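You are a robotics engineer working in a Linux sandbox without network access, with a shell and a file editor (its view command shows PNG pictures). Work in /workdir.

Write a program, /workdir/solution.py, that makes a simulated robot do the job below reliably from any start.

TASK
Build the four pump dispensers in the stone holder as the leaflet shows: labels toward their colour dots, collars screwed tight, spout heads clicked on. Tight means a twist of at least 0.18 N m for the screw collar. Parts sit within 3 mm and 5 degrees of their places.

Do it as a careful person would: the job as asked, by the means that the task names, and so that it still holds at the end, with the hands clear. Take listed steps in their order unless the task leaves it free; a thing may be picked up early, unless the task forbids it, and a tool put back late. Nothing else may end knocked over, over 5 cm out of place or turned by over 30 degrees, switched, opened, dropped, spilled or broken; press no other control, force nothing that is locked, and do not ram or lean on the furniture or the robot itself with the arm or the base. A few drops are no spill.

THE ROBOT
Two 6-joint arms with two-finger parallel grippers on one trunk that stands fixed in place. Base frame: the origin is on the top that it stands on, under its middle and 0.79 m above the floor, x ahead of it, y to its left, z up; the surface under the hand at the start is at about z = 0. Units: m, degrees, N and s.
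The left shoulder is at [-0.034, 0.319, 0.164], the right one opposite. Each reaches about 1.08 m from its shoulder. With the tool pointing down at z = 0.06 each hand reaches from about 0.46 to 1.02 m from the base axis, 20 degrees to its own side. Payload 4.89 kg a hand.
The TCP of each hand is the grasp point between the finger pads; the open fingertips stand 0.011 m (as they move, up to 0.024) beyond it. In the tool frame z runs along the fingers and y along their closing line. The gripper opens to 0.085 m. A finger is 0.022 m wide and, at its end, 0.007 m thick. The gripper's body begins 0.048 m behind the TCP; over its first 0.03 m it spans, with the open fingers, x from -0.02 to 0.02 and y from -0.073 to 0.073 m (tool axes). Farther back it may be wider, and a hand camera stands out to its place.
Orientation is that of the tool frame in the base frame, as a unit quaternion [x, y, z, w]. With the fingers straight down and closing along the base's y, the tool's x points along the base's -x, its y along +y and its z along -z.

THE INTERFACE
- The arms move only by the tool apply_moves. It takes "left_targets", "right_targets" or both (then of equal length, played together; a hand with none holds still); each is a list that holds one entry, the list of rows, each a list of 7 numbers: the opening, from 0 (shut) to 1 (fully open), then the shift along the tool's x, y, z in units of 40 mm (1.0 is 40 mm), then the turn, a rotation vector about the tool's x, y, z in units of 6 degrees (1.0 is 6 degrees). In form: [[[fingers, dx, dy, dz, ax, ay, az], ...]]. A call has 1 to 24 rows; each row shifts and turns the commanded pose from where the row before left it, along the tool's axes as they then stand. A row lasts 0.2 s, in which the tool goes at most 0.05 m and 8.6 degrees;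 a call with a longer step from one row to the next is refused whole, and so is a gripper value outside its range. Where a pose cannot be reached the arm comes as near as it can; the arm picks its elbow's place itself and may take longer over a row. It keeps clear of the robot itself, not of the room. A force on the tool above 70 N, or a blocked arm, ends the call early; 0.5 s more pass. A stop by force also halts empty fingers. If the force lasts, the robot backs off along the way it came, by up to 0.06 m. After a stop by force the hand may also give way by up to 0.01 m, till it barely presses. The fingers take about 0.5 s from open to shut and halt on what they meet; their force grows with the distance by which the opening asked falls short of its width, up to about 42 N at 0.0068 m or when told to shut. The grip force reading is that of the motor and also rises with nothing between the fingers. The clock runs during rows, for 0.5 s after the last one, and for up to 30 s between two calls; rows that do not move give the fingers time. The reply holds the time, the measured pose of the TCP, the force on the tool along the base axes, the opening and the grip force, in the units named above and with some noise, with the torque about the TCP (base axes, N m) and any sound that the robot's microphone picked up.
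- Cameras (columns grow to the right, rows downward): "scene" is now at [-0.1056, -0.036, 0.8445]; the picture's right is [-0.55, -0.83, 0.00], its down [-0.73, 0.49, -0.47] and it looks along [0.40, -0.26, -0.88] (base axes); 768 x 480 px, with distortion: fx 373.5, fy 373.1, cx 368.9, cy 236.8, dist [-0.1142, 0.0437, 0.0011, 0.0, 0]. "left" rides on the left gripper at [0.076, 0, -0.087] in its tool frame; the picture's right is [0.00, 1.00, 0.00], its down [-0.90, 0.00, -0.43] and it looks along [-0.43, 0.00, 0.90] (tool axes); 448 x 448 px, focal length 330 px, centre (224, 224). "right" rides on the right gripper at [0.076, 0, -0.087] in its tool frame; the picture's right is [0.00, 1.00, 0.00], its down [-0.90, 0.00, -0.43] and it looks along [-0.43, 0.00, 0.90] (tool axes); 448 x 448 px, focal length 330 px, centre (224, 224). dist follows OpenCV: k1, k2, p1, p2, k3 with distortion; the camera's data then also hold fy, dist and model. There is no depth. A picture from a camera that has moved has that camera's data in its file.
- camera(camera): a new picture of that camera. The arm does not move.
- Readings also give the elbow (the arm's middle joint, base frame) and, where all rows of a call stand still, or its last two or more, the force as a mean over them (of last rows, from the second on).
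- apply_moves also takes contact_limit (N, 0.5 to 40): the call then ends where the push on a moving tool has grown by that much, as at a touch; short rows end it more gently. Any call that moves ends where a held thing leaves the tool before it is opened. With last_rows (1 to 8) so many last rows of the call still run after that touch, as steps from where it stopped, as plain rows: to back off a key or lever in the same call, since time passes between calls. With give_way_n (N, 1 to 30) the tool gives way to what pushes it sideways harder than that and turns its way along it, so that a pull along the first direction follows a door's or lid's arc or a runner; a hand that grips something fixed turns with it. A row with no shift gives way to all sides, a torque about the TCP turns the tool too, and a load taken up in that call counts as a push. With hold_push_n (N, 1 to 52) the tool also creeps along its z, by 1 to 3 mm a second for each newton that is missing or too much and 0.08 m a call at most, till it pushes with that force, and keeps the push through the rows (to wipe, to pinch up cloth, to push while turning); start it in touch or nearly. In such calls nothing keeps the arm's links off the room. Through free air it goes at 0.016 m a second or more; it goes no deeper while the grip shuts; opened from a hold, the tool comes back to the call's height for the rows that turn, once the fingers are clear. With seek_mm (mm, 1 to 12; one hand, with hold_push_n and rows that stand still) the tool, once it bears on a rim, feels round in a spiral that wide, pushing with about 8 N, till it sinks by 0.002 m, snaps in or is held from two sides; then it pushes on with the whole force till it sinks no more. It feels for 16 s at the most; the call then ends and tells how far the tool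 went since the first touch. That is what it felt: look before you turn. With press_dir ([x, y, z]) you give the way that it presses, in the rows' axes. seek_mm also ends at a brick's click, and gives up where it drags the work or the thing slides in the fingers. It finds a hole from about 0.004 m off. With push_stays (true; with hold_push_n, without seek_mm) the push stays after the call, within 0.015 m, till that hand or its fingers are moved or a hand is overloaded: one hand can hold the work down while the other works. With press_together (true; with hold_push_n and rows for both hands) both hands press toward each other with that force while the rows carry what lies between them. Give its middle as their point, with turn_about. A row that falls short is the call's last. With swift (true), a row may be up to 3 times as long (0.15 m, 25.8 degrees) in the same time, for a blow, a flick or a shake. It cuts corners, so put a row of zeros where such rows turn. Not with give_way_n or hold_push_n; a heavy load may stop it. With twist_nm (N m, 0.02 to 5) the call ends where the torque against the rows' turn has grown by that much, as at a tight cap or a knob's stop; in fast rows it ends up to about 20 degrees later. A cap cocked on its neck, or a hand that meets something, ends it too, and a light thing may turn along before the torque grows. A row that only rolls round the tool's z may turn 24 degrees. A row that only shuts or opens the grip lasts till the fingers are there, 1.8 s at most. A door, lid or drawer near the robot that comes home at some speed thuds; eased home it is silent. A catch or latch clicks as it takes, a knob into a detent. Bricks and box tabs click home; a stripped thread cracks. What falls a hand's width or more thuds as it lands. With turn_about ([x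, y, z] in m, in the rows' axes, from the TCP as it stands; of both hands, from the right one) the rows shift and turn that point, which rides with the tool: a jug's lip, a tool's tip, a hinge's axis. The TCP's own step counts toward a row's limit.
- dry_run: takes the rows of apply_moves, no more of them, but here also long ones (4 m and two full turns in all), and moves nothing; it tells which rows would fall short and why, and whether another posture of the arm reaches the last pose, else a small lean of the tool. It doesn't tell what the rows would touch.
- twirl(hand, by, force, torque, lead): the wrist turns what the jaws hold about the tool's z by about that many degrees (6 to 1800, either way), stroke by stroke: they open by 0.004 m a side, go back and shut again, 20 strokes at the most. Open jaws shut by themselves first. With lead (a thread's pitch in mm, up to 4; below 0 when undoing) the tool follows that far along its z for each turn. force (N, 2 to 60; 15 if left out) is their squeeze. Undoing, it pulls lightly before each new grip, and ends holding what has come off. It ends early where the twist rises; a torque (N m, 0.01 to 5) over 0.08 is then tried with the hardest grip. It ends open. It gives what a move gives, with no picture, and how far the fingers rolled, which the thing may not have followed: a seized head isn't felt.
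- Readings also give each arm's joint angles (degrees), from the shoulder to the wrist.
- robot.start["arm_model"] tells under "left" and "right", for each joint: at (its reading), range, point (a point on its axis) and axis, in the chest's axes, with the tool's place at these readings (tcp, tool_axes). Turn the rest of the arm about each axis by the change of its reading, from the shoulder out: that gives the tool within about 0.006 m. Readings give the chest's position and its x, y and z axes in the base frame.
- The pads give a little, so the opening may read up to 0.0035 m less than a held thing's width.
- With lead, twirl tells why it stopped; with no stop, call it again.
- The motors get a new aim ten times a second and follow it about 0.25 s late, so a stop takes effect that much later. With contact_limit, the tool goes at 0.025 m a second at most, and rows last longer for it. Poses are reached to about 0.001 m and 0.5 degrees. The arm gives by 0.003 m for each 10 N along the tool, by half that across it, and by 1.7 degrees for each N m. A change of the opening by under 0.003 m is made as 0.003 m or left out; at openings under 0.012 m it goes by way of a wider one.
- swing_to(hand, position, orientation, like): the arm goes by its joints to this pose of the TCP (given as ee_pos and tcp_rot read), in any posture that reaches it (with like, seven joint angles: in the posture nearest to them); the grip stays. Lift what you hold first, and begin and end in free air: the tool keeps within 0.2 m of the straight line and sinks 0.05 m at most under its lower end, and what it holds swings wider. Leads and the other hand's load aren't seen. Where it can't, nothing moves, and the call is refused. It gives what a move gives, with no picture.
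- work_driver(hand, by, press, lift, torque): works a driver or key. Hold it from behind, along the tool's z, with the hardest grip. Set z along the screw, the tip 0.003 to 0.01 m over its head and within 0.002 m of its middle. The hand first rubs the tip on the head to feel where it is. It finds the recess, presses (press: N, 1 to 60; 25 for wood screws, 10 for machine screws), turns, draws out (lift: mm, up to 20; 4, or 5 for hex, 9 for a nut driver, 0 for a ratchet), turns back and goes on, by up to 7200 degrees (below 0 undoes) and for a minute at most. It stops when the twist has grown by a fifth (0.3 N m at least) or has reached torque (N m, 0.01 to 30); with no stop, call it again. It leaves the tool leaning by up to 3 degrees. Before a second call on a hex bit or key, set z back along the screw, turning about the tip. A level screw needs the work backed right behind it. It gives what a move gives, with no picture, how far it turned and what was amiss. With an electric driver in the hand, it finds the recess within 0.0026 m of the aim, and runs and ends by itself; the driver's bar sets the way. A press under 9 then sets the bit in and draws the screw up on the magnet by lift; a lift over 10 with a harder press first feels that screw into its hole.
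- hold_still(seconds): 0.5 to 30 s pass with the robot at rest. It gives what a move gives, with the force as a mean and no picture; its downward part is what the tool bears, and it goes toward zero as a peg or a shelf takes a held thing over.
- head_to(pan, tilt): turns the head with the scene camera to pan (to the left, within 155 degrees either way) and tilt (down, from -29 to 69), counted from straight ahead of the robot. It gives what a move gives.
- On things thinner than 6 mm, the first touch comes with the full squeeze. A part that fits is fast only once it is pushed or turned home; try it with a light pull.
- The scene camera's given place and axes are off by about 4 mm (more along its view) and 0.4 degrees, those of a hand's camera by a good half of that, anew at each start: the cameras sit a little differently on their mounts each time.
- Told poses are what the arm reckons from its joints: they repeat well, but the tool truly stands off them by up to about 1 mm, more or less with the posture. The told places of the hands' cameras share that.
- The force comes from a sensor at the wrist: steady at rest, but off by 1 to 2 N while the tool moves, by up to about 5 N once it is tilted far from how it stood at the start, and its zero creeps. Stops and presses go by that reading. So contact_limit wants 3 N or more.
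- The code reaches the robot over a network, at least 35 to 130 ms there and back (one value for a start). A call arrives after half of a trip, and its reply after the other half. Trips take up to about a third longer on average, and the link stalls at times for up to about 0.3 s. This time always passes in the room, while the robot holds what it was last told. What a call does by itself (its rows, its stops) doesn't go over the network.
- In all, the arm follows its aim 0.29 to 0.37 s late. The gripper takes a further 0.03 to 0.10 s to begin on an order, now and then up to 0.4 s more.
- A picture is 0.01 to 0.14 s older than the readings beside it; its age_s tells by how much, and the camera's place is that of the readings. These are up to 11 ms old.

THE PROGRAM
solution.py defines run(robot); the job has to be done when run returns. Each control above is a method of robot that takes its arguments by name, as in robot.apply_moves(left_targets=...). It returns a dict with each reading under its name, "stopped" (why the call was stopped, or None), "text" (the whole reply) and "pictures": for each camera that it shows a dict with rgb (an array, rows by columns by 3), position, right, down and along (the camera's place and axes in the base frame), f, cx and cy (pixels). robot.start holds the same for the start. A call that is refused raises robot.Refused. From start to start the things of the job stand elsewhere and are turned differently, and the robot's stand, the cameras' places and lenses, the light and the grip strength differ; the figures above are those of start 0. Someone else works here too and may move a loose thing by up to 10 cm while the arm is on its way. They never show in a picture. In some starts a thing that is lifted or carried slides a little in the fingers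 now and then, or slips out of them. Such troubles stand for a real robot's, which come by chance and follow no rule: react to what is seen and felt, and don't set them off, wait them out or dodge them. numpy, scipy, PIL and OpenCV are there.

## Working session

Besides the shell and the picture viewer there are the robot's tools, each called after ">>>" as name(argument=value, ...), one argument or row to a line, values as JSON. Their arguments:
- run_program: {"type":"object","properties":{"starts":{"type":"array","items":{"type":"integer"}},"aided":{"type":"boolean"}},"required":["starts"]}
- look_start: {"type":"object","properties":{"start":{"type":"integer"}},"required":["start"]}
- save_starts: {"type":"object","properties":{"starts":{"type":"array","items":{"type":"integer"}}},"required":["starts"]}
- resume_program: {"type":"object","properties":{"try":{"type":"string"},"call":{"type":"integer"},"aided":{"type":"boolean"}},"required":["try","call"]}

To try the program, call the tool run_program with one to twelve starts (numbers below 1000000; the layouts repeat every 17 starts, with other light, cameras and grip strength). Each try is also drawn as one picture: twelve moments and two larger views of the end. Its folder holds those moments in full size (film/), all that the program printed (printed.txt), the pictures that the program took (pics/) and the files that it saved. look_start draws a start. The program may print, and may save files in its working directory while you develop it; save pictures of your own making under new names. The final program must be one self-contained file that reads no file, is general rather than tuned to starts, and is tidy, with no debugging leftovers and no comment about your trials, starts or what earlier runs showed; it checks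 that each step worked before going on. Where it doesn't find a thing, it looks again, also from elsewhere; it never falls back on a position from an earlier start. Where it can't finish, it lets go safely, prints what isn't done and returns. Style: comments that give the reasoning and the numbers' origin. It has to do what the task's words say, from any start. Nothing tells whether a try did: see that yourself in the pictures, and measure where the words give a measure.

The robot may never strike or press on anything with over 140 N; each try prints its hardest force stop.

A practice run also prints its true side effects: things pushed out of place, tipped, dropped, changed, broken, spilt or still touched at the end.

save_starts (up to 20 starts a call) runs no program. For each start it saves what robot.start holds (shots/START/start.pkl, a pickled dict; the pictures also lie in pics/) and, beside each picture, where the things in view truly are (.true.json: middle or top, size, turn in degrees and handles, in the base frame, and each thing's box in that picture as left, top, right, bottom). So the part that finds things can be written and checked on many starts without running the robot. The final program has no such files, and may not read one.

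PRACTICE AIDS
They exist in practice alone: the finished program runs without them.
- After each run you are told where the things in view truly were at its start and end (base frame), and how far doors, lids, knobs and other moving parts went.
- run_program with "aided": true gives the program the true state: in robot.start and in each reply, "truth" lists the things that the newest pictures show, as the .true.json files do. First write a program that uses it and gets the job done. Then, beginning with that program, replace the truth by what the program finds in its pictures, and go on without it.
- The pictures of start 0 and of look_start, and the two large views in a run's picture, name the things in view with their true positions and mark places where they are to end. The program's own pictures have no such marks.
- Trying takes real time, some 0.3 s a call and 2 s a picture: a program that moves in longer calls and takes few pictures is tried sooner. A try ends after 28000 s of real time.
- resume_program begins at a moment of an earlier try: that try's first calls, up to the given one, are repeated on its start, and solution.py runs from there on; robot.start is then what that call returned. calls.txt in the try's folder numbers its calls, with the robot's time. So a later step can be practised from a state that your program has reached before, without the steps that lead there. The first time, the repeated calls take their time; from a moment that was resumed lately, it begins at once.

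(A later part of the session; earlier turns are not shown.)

View /workdir/tmp/sc1.png

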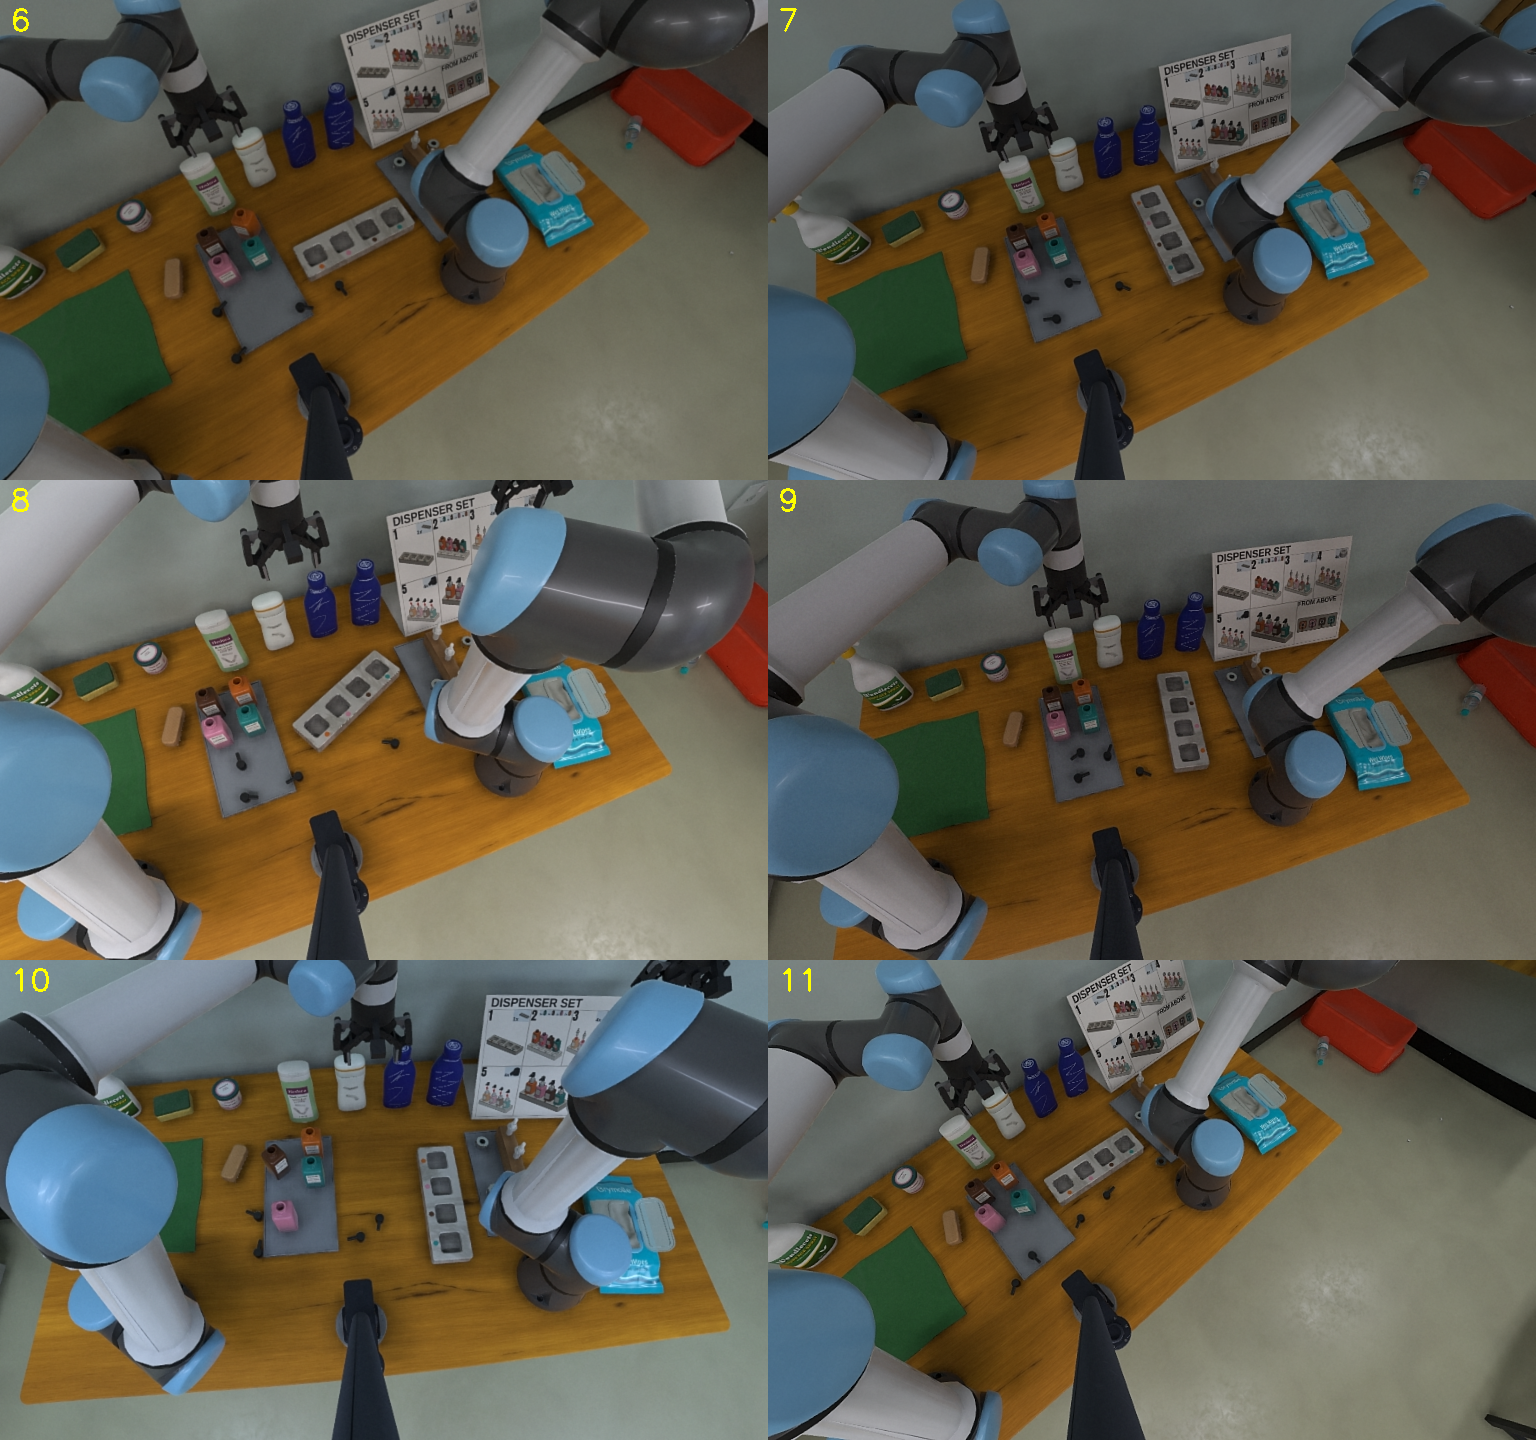

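View /workdir/tmp/sc2.png

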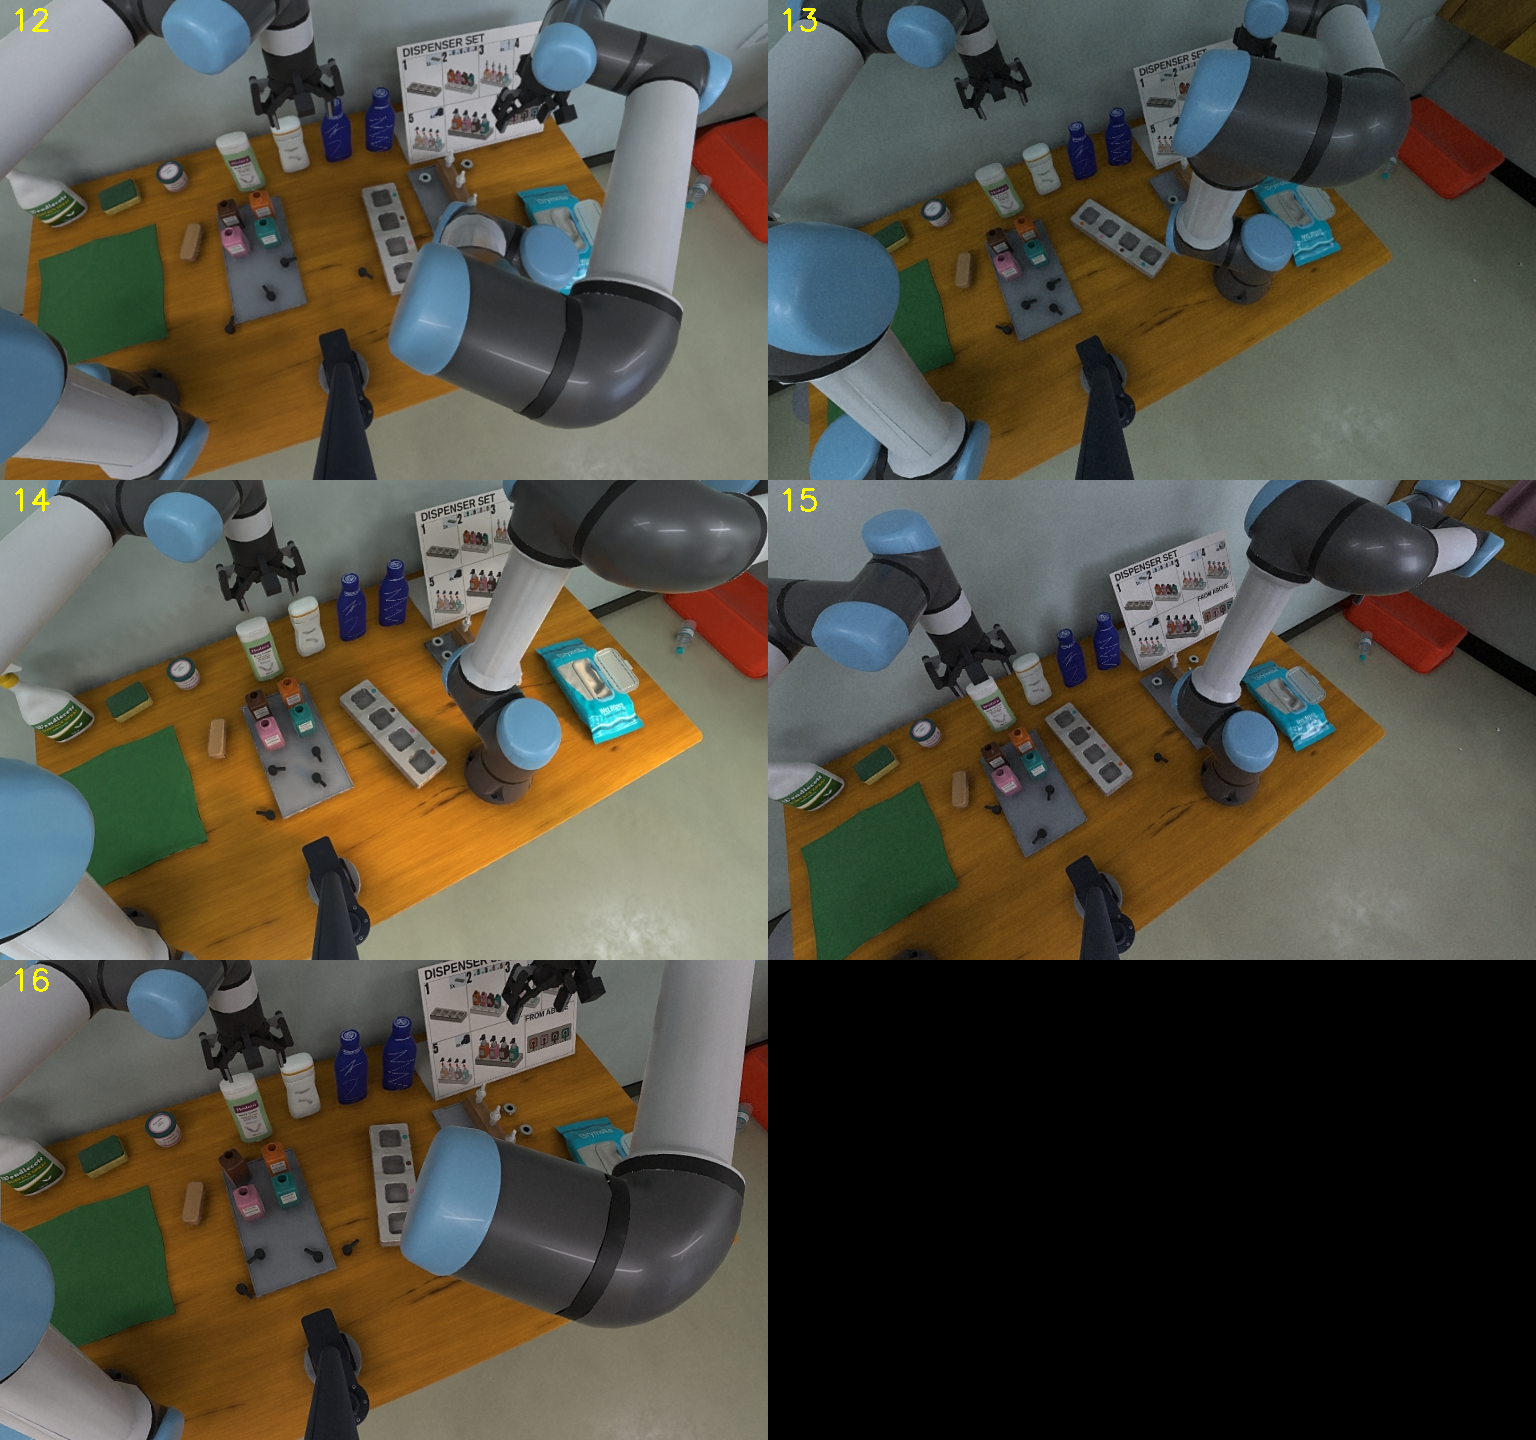

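```bash
cd /workdir; python3 -c "
import cv2, numpy as np
for cam in ('left','right'):
    ims=[]
    for s in [0,2,3,5,8,10,12,13,16,4,6,14]:
        im=cv2.imread(f'shots/{s}/pics/000_{cam}.png'); cv2.putText(im,str(s),(10,30),0,1,(0,255,255),2); ims.append(im)
    cv2.imwrite(f'tmp/{cam}.png',np.vstack([np.hstack(ims[i:i+4]) for i in (0,4,8)]))
"; ls runs/002_start1/pics; ls runs
```

```text
000_left.json
000_left.png
000_right.json
000_right.png
000_scene.json
000_scene.png
002_start1
```

View /workdir/tmp/right.png

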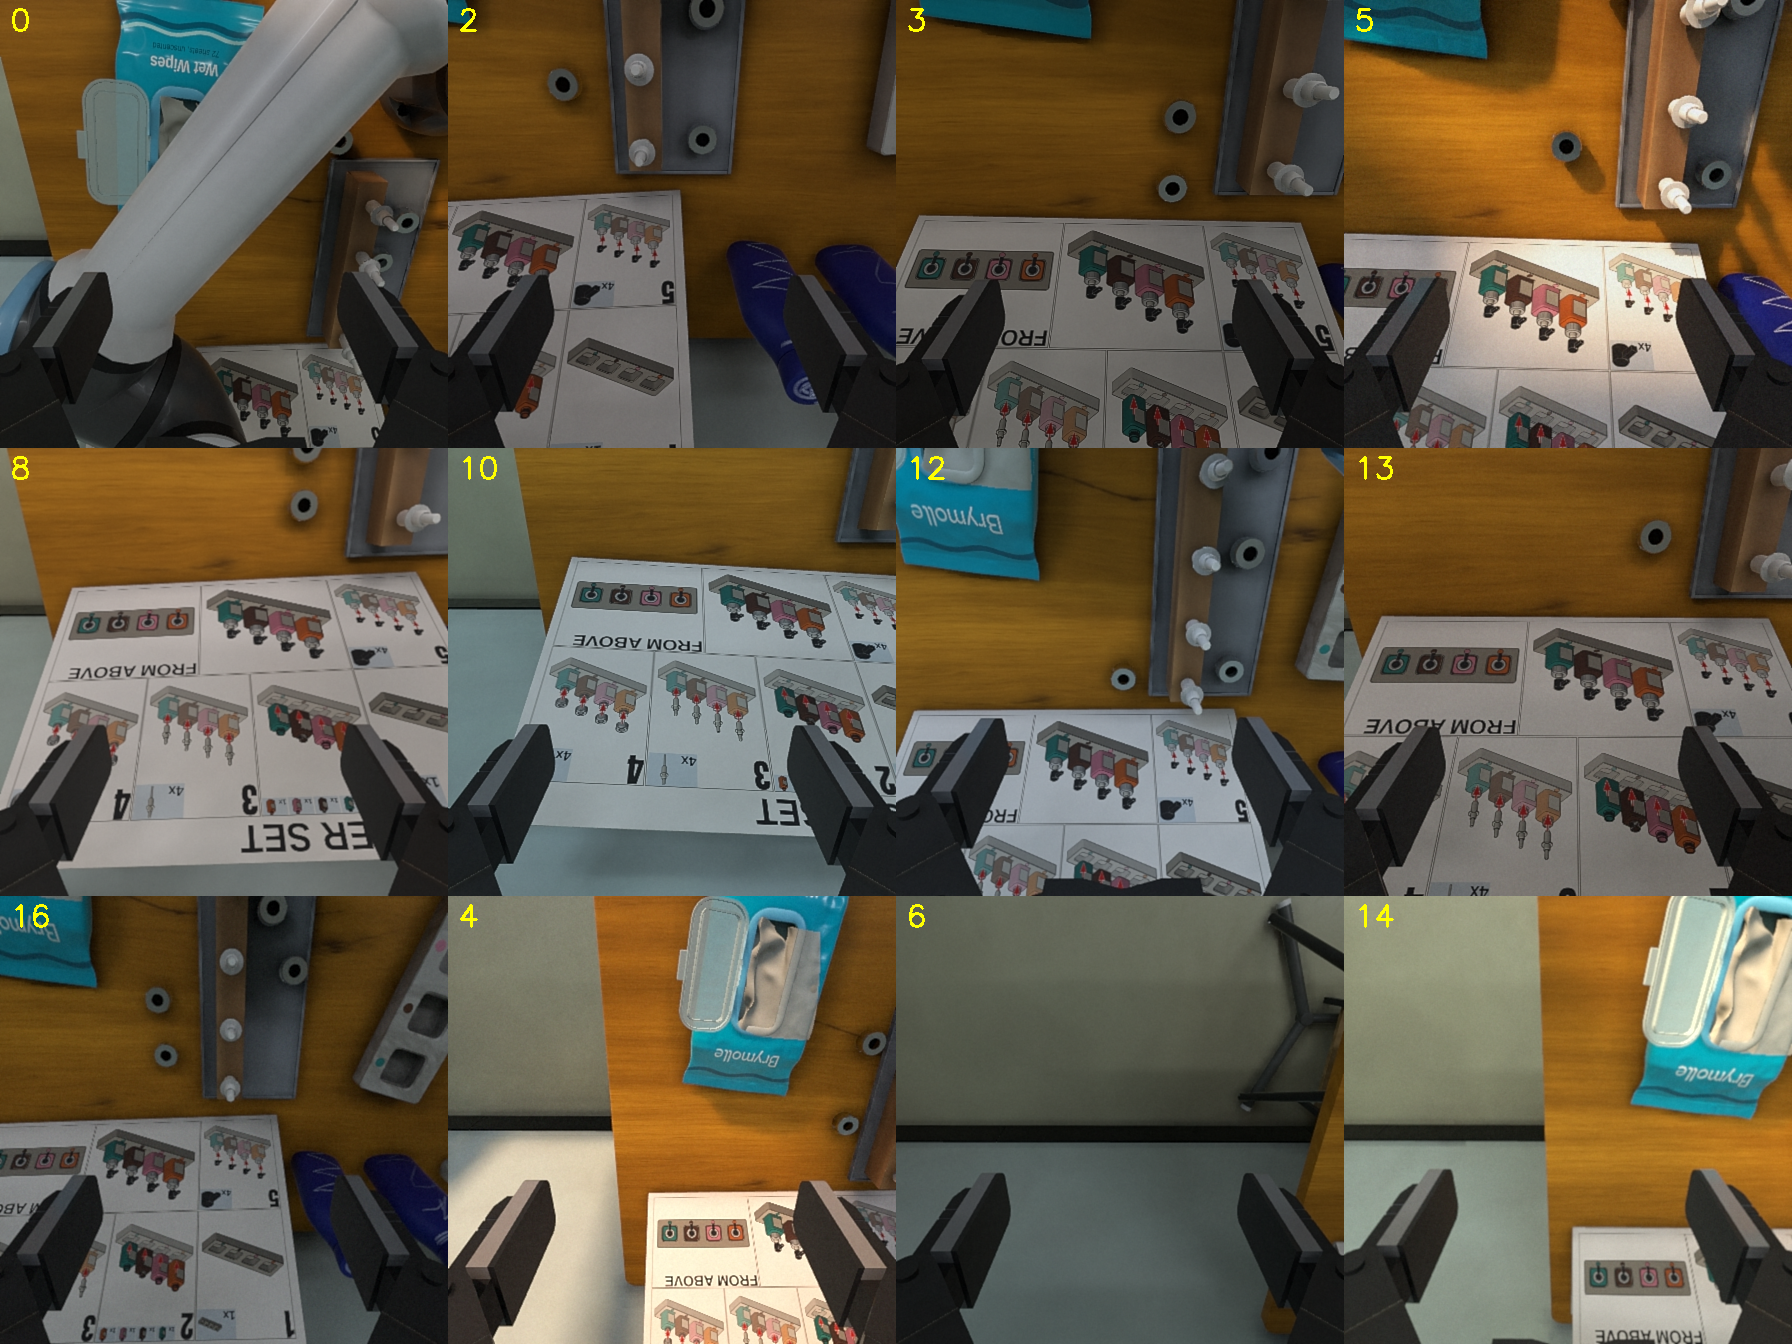

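View /workdir/runs/002_start1/pics/000_scene.png

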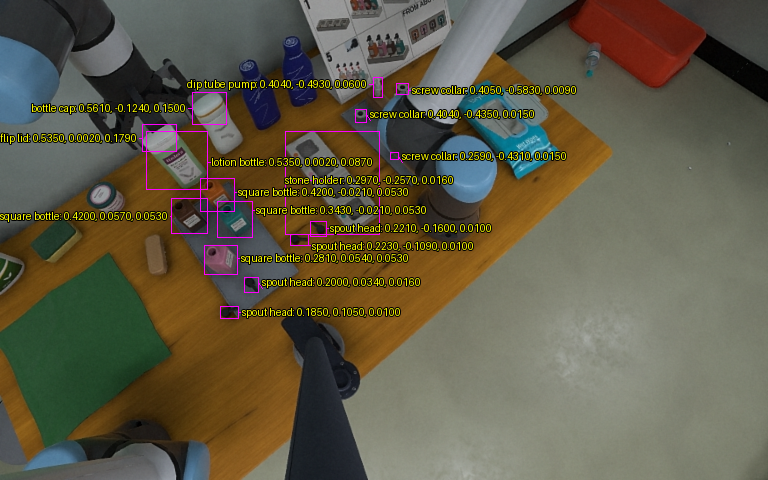

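>>> save_starts(
  starts=[17,18,19,20,21,34,51,68,85,38],
)

```text
shots/17: start.pkl, pics/000_scene.true.json, pics/000_right.true.json, pics/000_left.true.json
shots/18: start.pkl, pics/000_scene.true.json, pics/000_right.true.json, pics/000_left.true.json
shots/19: start.pkl, pics/000_scene.true.json, pics/000_right.true.json, pics/000_left.true.json
shots/20: start.pkl, pics/000_scene.true.json, pics/000_right.true.json, pics/000_left.true.json
shots/21: start.pkl, pics/000_scene.true.json, pics/000_right.true.json, pics/000_left.true.json
shots/34: start.pkl, pics/000_scene.true.json, pics/000_right.true.json, pics/000_left.true.json
shots/51: start.pkl, pics/000_scene.true.json, pics/000_right.true.json, pics/000_left.true.json
shots/68: start.pkl, pics/000_scene.true.json, pics/000_right.true.json, pics/000_left.true.json
shots/85: start.pkl, pics/000_scene.true.json, pics/000_right.true.json, pics/000_left.true.json
shots/38: start.pkl, pics/000_scene.true.json, pics/000_right.true.json, pics/000_left.true.json
```

```bash
cd /workdir; python3 -c "
import json,pickle,numpy as np
for s in [0,17,34,51,68,85,1,18,2,19,3,20,4,21,38]:
    d=pickle.load(open(f'shots/{s}/start.pkl','rb'))
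    print('==',s,d['left_ee_pos'],d['right_ee_pos'],d['head pan, tilt'],d['pictures']['scene']['position'],d['pictures']['left']['f'],d['pictures']['right']['f'], d['right_joint angles'])
    t=json.load(open(f'shots/{s}/pics/000_scene.true.json'))['things']
    print('    ',[(x['centre'],x['yaw']) for x in t if x['name'] in ('stone holder',)], [(x['centre'],x['yaw']) for x in t if x['name'] in ('spout head',)][:1])
d=pickle.load(open('shots/2/start.pkl','rb'))
for h,s in (('left',-1),('right',1)):
    m=d['arm_model'][h]; P=np.array(m['point']); q=np.radians(m['at'])
    a=s*q[0]; fw=np.array([np.cos(a),np.sin(a),0]); lt=np.array([-np.sin(a),np.cos(a),0])*s
    print(h,m['at'])
    for p,ax in zip(list(P)+[m['tcp']],m['axis']+[[0,0,0]]):
        r=np.array(p)-P[0]; ax=np.array(ax); print(np.round([r@fw,r@lt,r[2]],4),np.round([ax@fw,ax@lt,ax[2]],3))
    print(m['tool_axes'])
"
```

```text
== 0 [0.3835, -0.0607, 0.3057] [0.1401, -0.6589, 0.309] [-33.5, 61.7] [-0.1056 -0.036   0.8445] 329.8 329.8 [140.7, -88.5, 0.0, 105.0, 16.6, 89.9, 140.6]
     [([0.336, -0.214, 0.016], -12.0)] [([0.291, 0.115, 0.01], -20.0)]
== 17 [0.3845, -0.0568, 0.2869] [0.208, -1.1361, 0.2614] [-32.1, 67.5] [-0.1109 -0.0308  0.8383] 329.8 329.8 [-88.9, 32.3, 0.0, 60.5, 92.9, 90.0, -88.8]
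     [([0.336, -0.215, 0.016], -12.0)] [([0.291, 0.115, 0.01], -21.0)]
== 34 [0.3856, -0.045, 0.3361] [0.2064, -1.0113, 0.4526] [-27.1, 62.2] [-0.1024 -0.0295  0.8441] 329.8 329.8 [-88.8, 16.7, 0.0, 54.9, 71.6, 90.0, -88.8]
     [([0.336, -0.215, 0.016], -12.0)] [([0.291, 0.115, 0.01], -21.0)]
== 51 [0.4746, -0.0023, 0.2849] [0.2074, -1.1349, 0.3003] [-34.5, 59.3] [-0.1039 -0.0386  0.8473] 329.8 329.8 [-88.8, 32.1, 0.0, 55.2, 87.3, 90.1, -88.7]
     [([0.336, -0.215, 0.016], -12.0)] [([0.291, 0.115, 0.01], -21.0)]
== 68 [0.4658, -0.0903, 0.2838] [0.2091, -1.1394, 0.269] [-26.5, 64.6] [-0.1047 -0.0275  0.8413] 329.8 329.8 [-88.8, 32.8, 0.0, 58.7, 91.6, 89.9, -88.8]
     [([0.336, -0.215, 0.016], -12.0)] [([0.291, 0.115, 0.01], -21.0)]
== 85 [0.5566, -0.0708, 0.3052] [0.1695, -0.8099, 0.4241] [-26.0, 67.0] [-0.1073 -0.0257  0.8388] 329.8 329.8 [125.1, -74.0, 0.0, 63.2, -10.8, 90.0, 125.0]
     [([0.336, -0.215, 0.016], -12.0)] [([0.291, 0.115, 0.01], -21.0)]
== 1 [0.3885, -0.0198, 0.34] [0.2075, -1.1377, 0.3107] [-39.7, 68.8] [-0.1166 -0.036   0.8371] 329.8 329.8 [-88.9, 32.6, 0.0, 52.9, 85.5, 89.9, -88.8]
     [([0.297, -0.257, 0.016], 177.0)] [([0.185, 0.105, 0.01], -17.0)]
== 18 [0.4738, -0.0297, 0.2961] [0.2089, -1.1411, 0.2843] [-19.3, 62.7] [-0.0996 -0.0212  0.8433] 329.8 329.8 [-88.8, 33.1, 0.0, 56.0, 89.1, 90.0, -88.7]
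     [([0.297, -0.257, 0.016], 177.0)] [([0.185, 0.105, 0.01], -17.0)]
== 2 [0.466, -0.0864, 0.3119] [0.4106, -0.468, 0.2832] [-22.3, 62.5] [-0.1005 -0.0245  0.8437] 329.8 329.8 [-30.1, -22.7, 0.0, 117.3, 94.7, 90.0, -30.1]
     [([0.275, -0.221, 0.016], -175.0)] [([0.2, 0.108, 0.01], -45.0)]
== 19 [0.4672, -0.0843, 0.3434] [0.1582, -0.6721, 0.3468] [-32.5, 61.2] [-0.1044 -0.0354  0.8451] 329.8 329.8 [141.0, -84.2, 0.0, 97.2, 12.9, 90.0, 141.0]
     [([0.275, -0.221, 0.016], -175.0)] [([0.2, 0.108, 0.01], -45.0)]
== 3 [0.4705, -0.0625, 0.2562] [0.3991, -0.5301, 0.2496] [-22.0, 63.5] [-0.1014 -0.0236  0.8426] 329.8 329.8 [-39.9, -21.5, 0.0, 121.5, 100.1, 90.1, -40.0]
     [([0.29, -0.13, 0.016], -90.0)] [([0.254, 0.187, 0.016], -142.0)]
== 20 [0.4746, -0.0009, 0.2658] [0.3867, -0.5597, 0.318] [-4.5, 63.8] [-0.0974 -0.0049  0.8422] 329.8 329.8 [-45.3, -22.6, 0.0, 112.1, 89.6, 90.1, -45.3]
     [([0.29, -0.13, 0.016], -90.0)] [([0.254, 0.187, 0.016], -142.0)]
== 4 [0.5611, -0.0239, 0.3214] [0.2085, -0.9104, 0.3578] [-30.0, 61.7] [-0.1035 -0.0327  0.8446] 329.8 329.8 [-88.4, 0.4, 0.0, 88.1, 88.4, 89.9, -88.4]
     [([0.327, -0.336, 0.016], 110.0)] [([0.167, 0.014, 0.01], -26.0)]
== 21 [0.3863, -0.0433, 0.3192] [0.2067, -0.921, 0.3516] [-22.6, 60.7] [-0.0986 -0.0255  0.8457] 329.8 329.8 [-88.5, 1.7, 0.0, 87.6, 89.2, 90.0, -88.5]
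     [([0.327, -0.336, 0.016], 110.0)] [([0.167, 0.014, 0.01], -26.0)]
== 38 [0.5582, -0.0609, 0.3129] [0.2066, -0.9258, 0.259] [-27.6, 61.9] [-0.1024 -0.0301  0.8443] 329.8 329.8 [-88.6, 3.7, 0.0, 99.2, 102.9, 90.0, -88.6]
     [([0.327, -0.336, 0.016], 110.0)] [([0.167, 0.014, 0.01], -26.0)]
left [39.35, 19.71, 0.0, 71.77, 91.44, 89.98, 39.37]
[0. 0. 0.] [ 0.  0. -1.]
[-0.     0.138  0.   ] [-0. -1.  0.]
[-0.     0.138  0.   ] [0. 0. 0.]
[0.1433 0.007  0.4001] [-0. -1.  0.]
[0.5351 0.007  0.39  ] [0. 1. 0.]
[0.5352 0.1339 0.39  ] [ 1.    -0.    -0.001]
[0.6351 0.134  0.29  ] [ 0.001 -0.     1.   ]
[0.6351 0.134  0.1479] [0. 0. 0.]
[[-1.0, -0.0004, 0.0007], [-0.0004, 1.0, 0.0002], [-0.0007, 0.0002, -1.0]]
right [-30.09, -22.71, 0.0, 117.28, 94.72, 89.95, -30.14]
[0. 0. 0.] [0. 0. 1.]
[0.    0.138 0.   ] [0. 1. 0.]
[0.    0.138 0.   ] [0. 0. 0.]
[-0.1641  0.007   0.3921] [0. 1. 0.]
[0.2266 0.007  0.3608] [-0. -1.  0.]
[0.2267 0.134  0.3608] [-1.     0.    -0.003]
[0.3269 0.1341 0.2611] [ 0.003  0.001 -1.   ]
[0.3273 0.1342 0.119 ] [0. 0. 0.]
[[-1.0, -0.0007, -0.0026], [-0.0007, 1.0, -0.0006], [0.0026, -0.0006, -1.0]]
```

```bash
mkdir -p /workdir/dev; cd /workdir/dev; cat > kin.py <<'EOF'
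import numpy as np, cv2, time, pickle
from scipy.spatial.transform import Rotation as Rot
np.set_printoptions(precision=4, suppress=True, linewidth=160)
DOWN = np.diag([-1.0, 1.0, -1.0])
MIRROR = np.diag([1.0, -1.0, 1.0])
LO = np.array([-170, -95, 2, -66, -170, -175.0]); HI = np.array([170, 112, 164, 273, 170, 175.0])
def rx(a): return Rot.from_rotvec([np.radians(a), 0, 0]).as_matrix()
def ry(a): return Rot.from_rotvec([0, np.radians(a), 0]).as_matrix()
def rz(a): return Rot.from_rotvec([0, 0, np.radians(a)]).as_matrix()
def wrap(a): return (a + 180) % 360 - 180
BASE = np.array([0.06, -0.42, 0.164])
def fk(hand, q, links=False):
    F = rz(q[0]); a1, a2 = np.radians(q[1]), np.radians(q[1] + q[2])
    el = np.array([0.425*np.sin(a1), 0, 0.425*np.cos(a1)])
    w1 = el + [0.392*np.sin(a2), 0, 0.392*np.cos(a2)]
    R4 = ry(q[1] + q[2] - q[3]); R = R4 @ rx(90 - q[4]) @ DOWN @ rz(q[5])
    Y = np.array([0, 1.0, 0])
    w2 = w1 + 0.134*Y; w3 = w2 + 0.1*R4[:, 0]; p = w3 + 0.242*R[:, 2]
    pts = np.array([0.138*Y, el + 0.138*Y, el + 0.007*Y, w1 + 0.007*Y, w2, w3, p]) @ F.T + BASE
    R = F @ R
    if hand == 'left': pts = pts @ MIRROR; R = MIRROR @ R @ MIRROR
    return (pts, R) if links else (pts[-1], R)
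def ik(hand, p, R, flip=False):
    p = np.asarray(p, float)
    if hand == 'left': p = MIRROR @ p; R = MIRROR @ R @ MIRROR
    w = p - 0.242*R[:, 2] - BASE; r = np.hypot(w[0], w[1])
    if r < 0.135: return None
    q0 = np.degrees(np.arctan2(w[1], w[0]) - np.arcsin(0.134/r))
    F = rz(q0); w = F.T @ w; Rl = F.T @ R; z = Rl[:, 2]
    b = -np.degrees(np.arcsin(z[1])); phi = np.degrees(np.arctan2(-z[0], -z[2]))
    if flip: b = -180 - b; phi += 180
    M = (ry(phi) @ rx(-b) @ DOWN).T @ Rl; q6 = np.degrees(np.arctan2(M[1, 0], M[0, 0]))
    u = w - 0.1*ry(phi)[:, 0]; d2 = u[0]**2 + u[2]**2
    c = (d2 - 0.425**2 - 0.392**2)/(2*0.425*0.392)
    if abs(c) > 1: return None
    q3 = np.arccos(c); q1 = np.arctan2(u[0], u[2]) - np.arctan2(0.392*np.sin(q3), 0.425 + 0.392*c)
    q1, q3 = np.degrees([q1, q3])
    return np.array([wrap(q0), q1, q3, (q1 + q3 - phi + 66) % 360 - 66, wrap(90 + b), q6])
def down(yaw, tilt=0):
    """tool x (camera side) points along heading yaw; tilt>0 leans the wrist toward the camera side"""
    return rz(yaw - 180) @ DOWN @ ry(-tilt)
class Arm:
    def __init__(s, robot, hand):
        s.r, s.h = robot, hand; s.open = 1.0; s.read(robot.start)
    def read(s, d):
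        s.d = d; s.p = np.array(d[s.h + '_ee_pos']); s.R = Rot.from_quat(d[s.h + '_tcp_rot']).as_matrix()
        s.q = np.array(d[s.h + '_joint angles'])[[0, 1, 3, 4, 5, 6]]; s.f = np.array(d[s.h + '_wrist_force']); s.m = np.array(d[s.h + '_moment']); s.w = d[s.h + '_gripper_width']; s.g = d[s.h + '_grasp_force']
        return d
    def rows(s, p, R, step=0.04, turn=8.0, grip=None):
        g = s.open if grip is None else grip
        w = Rot.from_matrix(s.R.T @ R).as_rotvec(); dp = np.asarray(p) - s.p
        n = int(max(1, np.ceil(np.linalg.norm(dp)/step), np.ceil(np.degrees(np.linalg.norm(w))/turn)))
        out = []
        for i in range(n):
            Ri = s.R @ Rot.from_rotvec(w*i/n).as_matrix()
            out.append([g] + list(Ri.T @ dp/n/0.04) + list(np.degrees(w)/n/6))
        return [[float(x) for x in r] for r in out]
    def play(s, rows, **k):
        for i in range(0, len(rows), 24):
            d = s.read(s.r.apply_moves(**{s.h + '_targets': [rows[i:i+24]]}, **k))
            if d['stopped']: break
        s.open = rows[-1][0]
        return d
    def go(s, p, R=None, step=0.04, turn=8.0, grip=None, still=0, **k):
        R = s.R if R is None else R
        rows = s.rows(p, R, step, turn, grip); rows += [[rows[0][0], 0, 0, 0, 0, 0, 0]]*still
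        return s.play(rows, **k)
    def grip(s, width, n=1):
        return s.play([[float(np.clip(width/0.085, 0, 1)), 0, 0, 0, 0, 0, 0]]*n)
    def swing(s, p, R, q=None):
        q = ik(s.h, p, R) if q is None else q
        return s.read(s.r.swing_to(hand=s.h, position=[float(x) for x in p], orientation=[float(x) for x in Rot.from_matrix(R).as_quat()], like=[float(x) for x in np.insert(q, 2, 0)]))
    def swingq(s, q):
        return s.swing(*fk(s.h, q), q=np.array(q, float))
    def look(s):
        d = s.read(s.r.camera(camera=s.h)); return d['pictures'][s.h]
    def say(s, tag=''):
        print(tag, 't', s.d['time'], s.h, 'p', s.p, 'z', s.R[:, 2], 'f', s.f, 'm', s.m, 'w', s.w, 'g', s.g, 'stop', s.d['stopped'])
def extra(d):
    return [l for l in d['text'].split('\n') if not l.startswith(('left_', 'right_', 'chest', 'head pan', 'time'))]
EOF
cat > t_kin.py <<'EOF'
from kin import *
for s in [0,1,2,3,85,12]:
    d=pickle.load(open(f'../shots/{s}/start.pkl','rb'))
    for h in('left','right'):
        q=np.array(d['arm_model'][h]['at'])[[0,1,3,4,5,6]]
        p,R=fk(h,q); R0=Rot.from_quat(d[h+'_tcp_rot']).as_matrix()
        print(s,h,p-d[h+'_ee_pos'],np.degrees(Rot.from_matrix(R.T@R0).magnitude()).round(2),ik(h,p,R),q)
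rng=np.random.default_rng(0)
for i in range(3):
    q=np.array([20,10,100,90,90,10.])+rng.normal(size=6)*20
    print(ik('left',*fk('left',q))-q); q[4]*=-1;q[3]-=100; print(ik('left',*fk('left',q),flip=True)-q)
print(down(180), down(180,20))
EOF
python3 t_kin.py
```

```text
0 left [ 0.0001 -0.      0.0002] 0.03 [42.68  9.92 85.17 95.12 89.99 42.68] [42.68  9.92 85.17 95.12 89.99 42.68]
0 right [-0.0002  0.     -0.    ] 0.06 [-103.6048  -40.1459  121.0498   80.9803   90.0256 -103.7148] [140.73 -88.48 105.05  16.56  89.92 140.62]
1 left [ 0. -0. -0.] 0.1 [39.15  5.48 85.26 90.72 90.08 39.01] [39.15  5.48 85.26 90.72 90.08 39.01]
1 right [0.0001 0.0001 0.0001] 0.08 [-88.94  32.63  52.86  85.54  89.94 -88.85] [-88.94  32.63  52.86  85.54  89.94 -88.85]
2 left [0.     0.0001 0.    ] 0.05 [39.35 19.71 71.77 91.44 89.98 39.37] [39.35 19.71 71.77 91.44 89.98 39.37]
2 right [-0.0001  0.     -0.0001] 0.1 [-30.09 -22.71 117.28  94.72  89.95 -30.14] [-30.09 -22.71 117.28  94.72  89.95 -30.14]
3 left [-0.      0.0003  0.0001] 0.05 [ 37.38  18.27  81.9  100.13  90.01  37.35] [ 37.38  18.27  81.9  100.13  90.01  37.35]
3 right [0.0002 0.0001 0.0001] 0.07 [-39.95 -21.52 121.49 100.1   90.12 -39.99] [-39.95 -21.52 121.49 100.1   90.12 -39.99]
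85 left [0.0002 0.     0.0001] 0.01 [33.59 27.07 62.22 89.28 90.   33.6 ] [33.59 27.07 62.22 89.28 90.   33.6 ]
85 right [0.0001 0.     0.0001] 0.04 [-93.6068 -13.57    90.4426  76.9069  90.0109 -93.6268] [125.05 -73.99  63.18 -10.83  89.97 125.03]
12 left [-0.0001  0.      0.0003] 0.04 [42.17  9.15 79.24 88.42 89.99 42.15] [42.17  9.15 79.24 88.42 89.99 42.15]
12 right [0.0001 0.0001 0.    ] 0.06 [-42.14 -39.93 124.46  84.63  90.06 -42.19] [-42.14 -39.93 124.46  84.63  90.06 -42.19]
[-0.  0.  0.  0.  0. -0.]
[-0. -0.  0.  0. -0.  0.]
[ 0.  0.  0.  0. -0.  0.]
[ 0. -0.  0.  0.  0.  0.]
[0. 0. 0. 0. 0. 0.]
[ 0.  0. -0. -0. -0.  0.]
[[-1.  0.  0.]
 [ 0.  1.  0.]
 [ 0.  0. -1.]] [[-0.9397  0.      0.342 ]
 [ 0.      1.      0.    ]
 [-0.342   0.     -0.9397]]
```

```bash
cd /workdir/dev; cat >> kin.py <<'EOF'
CAM_P = np.array([0.076, 0, -0.087]); CAM_TILT = 25.5
def view_pose(target, heading, pitch, dist):
    """camera stands off target toward heading, looking pitch degrees off vertical"""
    R = down(heading, pitch - CAM_TILT)
    along = R @ np.array([-np.sin(np.radians(CAM_TILT)), 0, np.cos(np.radians(CAM_TILT))])
    return np.asarray(target) - dist*along - R @ CAM_P, R
EOF
cat > e1.py <<'EOF'
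def run(robot):
    L, R = Arm(robot, 'left'), Arm(robot, 'right')
    t0 = time.time()
    for tgt, h, pit, dist in [((0.53,-0.41,0.15),180,55,0.24),((0.53,-0.55,0.15),180,55,0.24),((0.48,-0.58,0.07),180,50,0.2),((0.48,-0.47,0.07),180,50,0.2)]:
        p, Rm = view_pose(tgt, h, pit, dist); p[2] = max(p[2], 0.15)
        print(p, ik('right', p, Rm))
    for tgt, h, pit, dist in [((0.53,-0.41,0.17),180,50,0.24),((0.53,-0.55,0.17),180,50,0.24),((0.48,-0.58,0.07),180,40,0.22),((0.48,-0.47,0.07),180,40,0.24)]:
        p, Rm = view_pose(tgt, h, pit, dist)
        d = R.go(p, Rm); R.say('view'); print(p, extra(d)); R.look()
    print(time.time() - t0)
    print(d['text'])
    # dry runs near the base
    R.go([0.36,-0.45,0.25], down(180)); R.say()
    for pos in [(0.272,-0.393,0.1),(0.24,-0.393,0.1),(0.206,-0.393,0.1),(0.184,-0.33,0.02),(0.142,-0.527,0.01),(0.184,-0.379,0.01)]:
        rad = np.degrees(np.arctan2(pos[1]+0.42,pos[0]-0.06))
        for hd, tl in [(rad,0),(rad,15),(rad,30),(rad,45),(rad+180,-15),(rad+180,-30),(rad+180,-45)]:
            Rm = down(hd, tl); q = ik('right', pos, Rm)
            w = Rot.from_matrix(R.R.T @ Rm).as_rotvec()
            dp = np.array(pos) - R.p
            rows = [[1, 0,0,0]+list(np.degrees(w)/6), [1]+list(Rm.T@(dp*[1,1,0])/0.04)+[0,0,0], [1]+list(Rm.T@(dp*[0,0,1])/0.04)+[0,0,0]]
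            try:
                d = robot.dry_run(right_targets=[[[float(x) for x in r] for r in rows]])
                print(pos, round(hd), tl, q, d['text'])
            except robot.Refused as e: print('refused', e)
    print(d)
    print(time.time() - t0)
    R.go([0.3,-0.7,0.3], down(130)); R.say()
    # left: holder and bottles
    for tgt, h, pit, dist in [((0.272,-0.199,0.03),140,0,0.3),((0.272,-0.199,0.03),90,25,0.25),((0.33,-0.199,0.03),90,25,0.16),((0.353,0.082,0.09),180,25,0.16),((0.353,0.082,0.06),180,60,0.2),((0.283,0.053,0.02),180,25,0.16),((0.283,0.053,0.02),140,60,0.16)]:
        p, Rm = view_pose(tgt, h, pit, dist)
        L.go([L.p[0],L.p[1],max(L.p[2],0.17)])
        L.go([p[0],p[1],max(p[2],0.17)], Rm)
        d = L.go(p, Rm); L.say('view'); print(p, extra(d)); L.look()
    L.go([L.p[0],L.p[1],0.2])
    for tgt, h, pit, dist in [((0.272,-0.393,0.08),90,65,0.16),((0.272,-0.335,0.015),90,50,0.2),((0.272,-0.335,0.015),90,25,0.25)]:
        p, Rm = view_pose(tgt, h, pit, dist)
        L.go([L.p[0],L.p[1],max(L.p[2],0.17)])
        L.go([p[0],p[1],max(p[2],0.17)], Rm)
        d = L.go(p, Rm); L.say('view'); print(p, extra(d)); L.look()
    L.go([L.p[0],L.p[1],0.2])
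    print(time.time() - t0)
EOF
cat kin.py e1.py > ../solution.py
```

```text
(no output)
```

>>> run_program(
  starts=[12],
  aided=true,
)

```text
start 12: the program crashed; ended at 2 s after 2 calls; force stops 0; side effects: none; picture: runs/004_start12/film.png
truly, at the start (base frame, m): stone holder middle [0.272, -0.199, 0.016], turned -3.0 degrees; square bottle middle [0.43, 0.082, 0.053], turned -90.0 degrees; square bottle middle [0.353, 0.16, 0.053], turned -90.0 degrees; square bottle middle [0.43, 0.16, 0.053], turned -90.0 degrees; square bottle middle [0.353, 0.082, 0.053], turned -90.0 degrees; dip tube pump middle [0.206, -0.393, 0.06], turned -90.0 degrees; dip tube pump middle [0.272, -0.393, 0.06], turned -90.0 degrees; dip tube pump middle [0.338, -0.393, 0.06], turned -90.0 degrees; dip tube pump middle [0.404, -0.393, 0.06], turned -90.0 degrees; screw collar middle [0.184, -0.33, 0.015], turned -72.0 degrees; spout head middle [0.22, 0.114, 0.016], turned 112.0 degrees; screw collar middle [0.272, -0.335, 0.015], turned -90.0 degrees; spout head middle [0.283, 0.053, 0.016], turned 0.0 degrees; screw collar middle [0.417, -0.463, 0.009], turned 168.0 degrees; spout head middle [0.174, 0.21, 0.01], turned 64.0 degrees; screw collar middle [0.404, -0.335, 0.015], turned -90.0 degrees
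truly, at the end (base frame, m): stone holder middle [0.272, -0.199, 0.016], turned -3.0 degrees; square bottle middle [0.43, 0.082, 0.053], turned -90.0 degrees; square bottle middle [0.353, 0.16, 0.053], turned -90.0 degrees; square bottle middle [0.43, 0.16, 0.053], turned -90.0 degrees; square bottle middle [0.353, 0.082, 0.053], turned -90.0 degrees; dip tube pump middle [0.206, -0.393, 0.06], turned -90.0 degrees; dip tube pump middle [0.272, -0.393, 0.06], turned -90.0 degrees; dip tube pump middle [0.338, -0.393, 0.06], turned -90.0 degrees; dip tube pump middle [0.404, -0.393, 0.06], turned -90.0 degrees; spout head middle [0.22, 0.114, 0.016], turned 112.0 degrees; screw collar middle [0.272, -0.335, 0.015], turned -90.0 degrees; spout head middle [0.283, 0.053, 0.016], turned 0.0 degrees; screw collar middle [0.417, -0.463, 0.009], turned 168.0 degrees; spout head middle [0.174, 0.21, 0.01], turned 64.0 degrees; screw collar middle [0.404, -0.335, 0.015], turned -90.0 degrees; spout head middle [0.199, -0.109, 0.01], turned -54.0 degrees
[ 0.4424 -0.41    0.2494] [-28.4019 -34.771  139.1999 130.8872  76.4542 -25.2034]
[ 0.4424 -0.55    0.2494] [-53.4412 -29.8155 135.3054 124.1138  66.7005 -49.5687]
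[ 0.432  -0.58    0.1509] [-55.6473 -18.5894 142.8384 138.6707  69.9791 -53.0885]
[ 0.432  -0.47    0.1509] [-39.4472 -25.7179 147.9335 141.6035  74.7232 -36.8224]
view t 1.5 right p [ 0.4513 -0.4097  0.2767] z [ 0.4105  0.0015 -0.9118] f [-0.1  0.7  0.6] m [-0.08  0.05 -0.04] w 0.0853 g 0.0 stop None
[ 0.4514 -0.41    0.2766] ["right joints allow a turn about the tool's z of: [190.0, -150.0]"]
Traceback (most recent call last):
  File "solution.py", line 95, in run
    d = R.go(p, Rm); R.say('view'); print(p, extra(d)); R.look()
                                                        ~~~~~~^^
  File "solution.py", line 76, in look
    d = s.read(s.r.camera(camera=s.h)); return d['pictures'][s.h]
  File "solution.py", line 46, in read
    s.d = d; s.p = np.array(d[s.h + '_ee_pos']); s.R = Rot.from_quat(d[s.h + '_tcp_rot']).as_matrix()
                            ~^^^^^^^^^^^^^^^^^
KeyError: 'right_ee_pos'
```

```bash
cd /workdir/dev; python3 - <<'EOF'
s=open('kin.py').read()
s=s.replace("d = s.read(s.r.camera(camera=s.h)); return","d = s.r.camera(camera=s.h); s.cam = d; return")
open('kin.py','w').write(s)
s=open('e1.py').read()
s=s.replace("    print(d['text'])\n","    print(d['text'], list(d), list(d['pictures']), R.cam['text'], list(R.cam))\n")
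open('e1.py','w').write(s)
EOF
cat kin.py e1.py > ../solution.py; ls ../runs/004_start12 ../runs/004_start12/*; cat ../runs/004_start12/calls.txt
```

```text
../runs/004_start12/calls.txt
../runs/004_start12/film.png
../runs/004_start12/printed.txt
../runs/004_start12/solution.py

../runs/004_start12:
calls.txt
film
film.png
pics
printed.txt
solution.py

../runs/004_start12/film:
00_0s.png
01_0s.png
02_0s.png
03_0s.png
04_0s.png
05_0s.png
06_2s.png
07_2s.png
08_2s.png
09_2s.png
10_2s.png
11_2s.png

../runs/004_start12/pics:
000_left.json
000_left.png
000_right.json
000_right.png
000_scene.json
000_scene.png
002_right.json
002_right.png
1 1.5 s apply_moves
2 1.6 s camera
```

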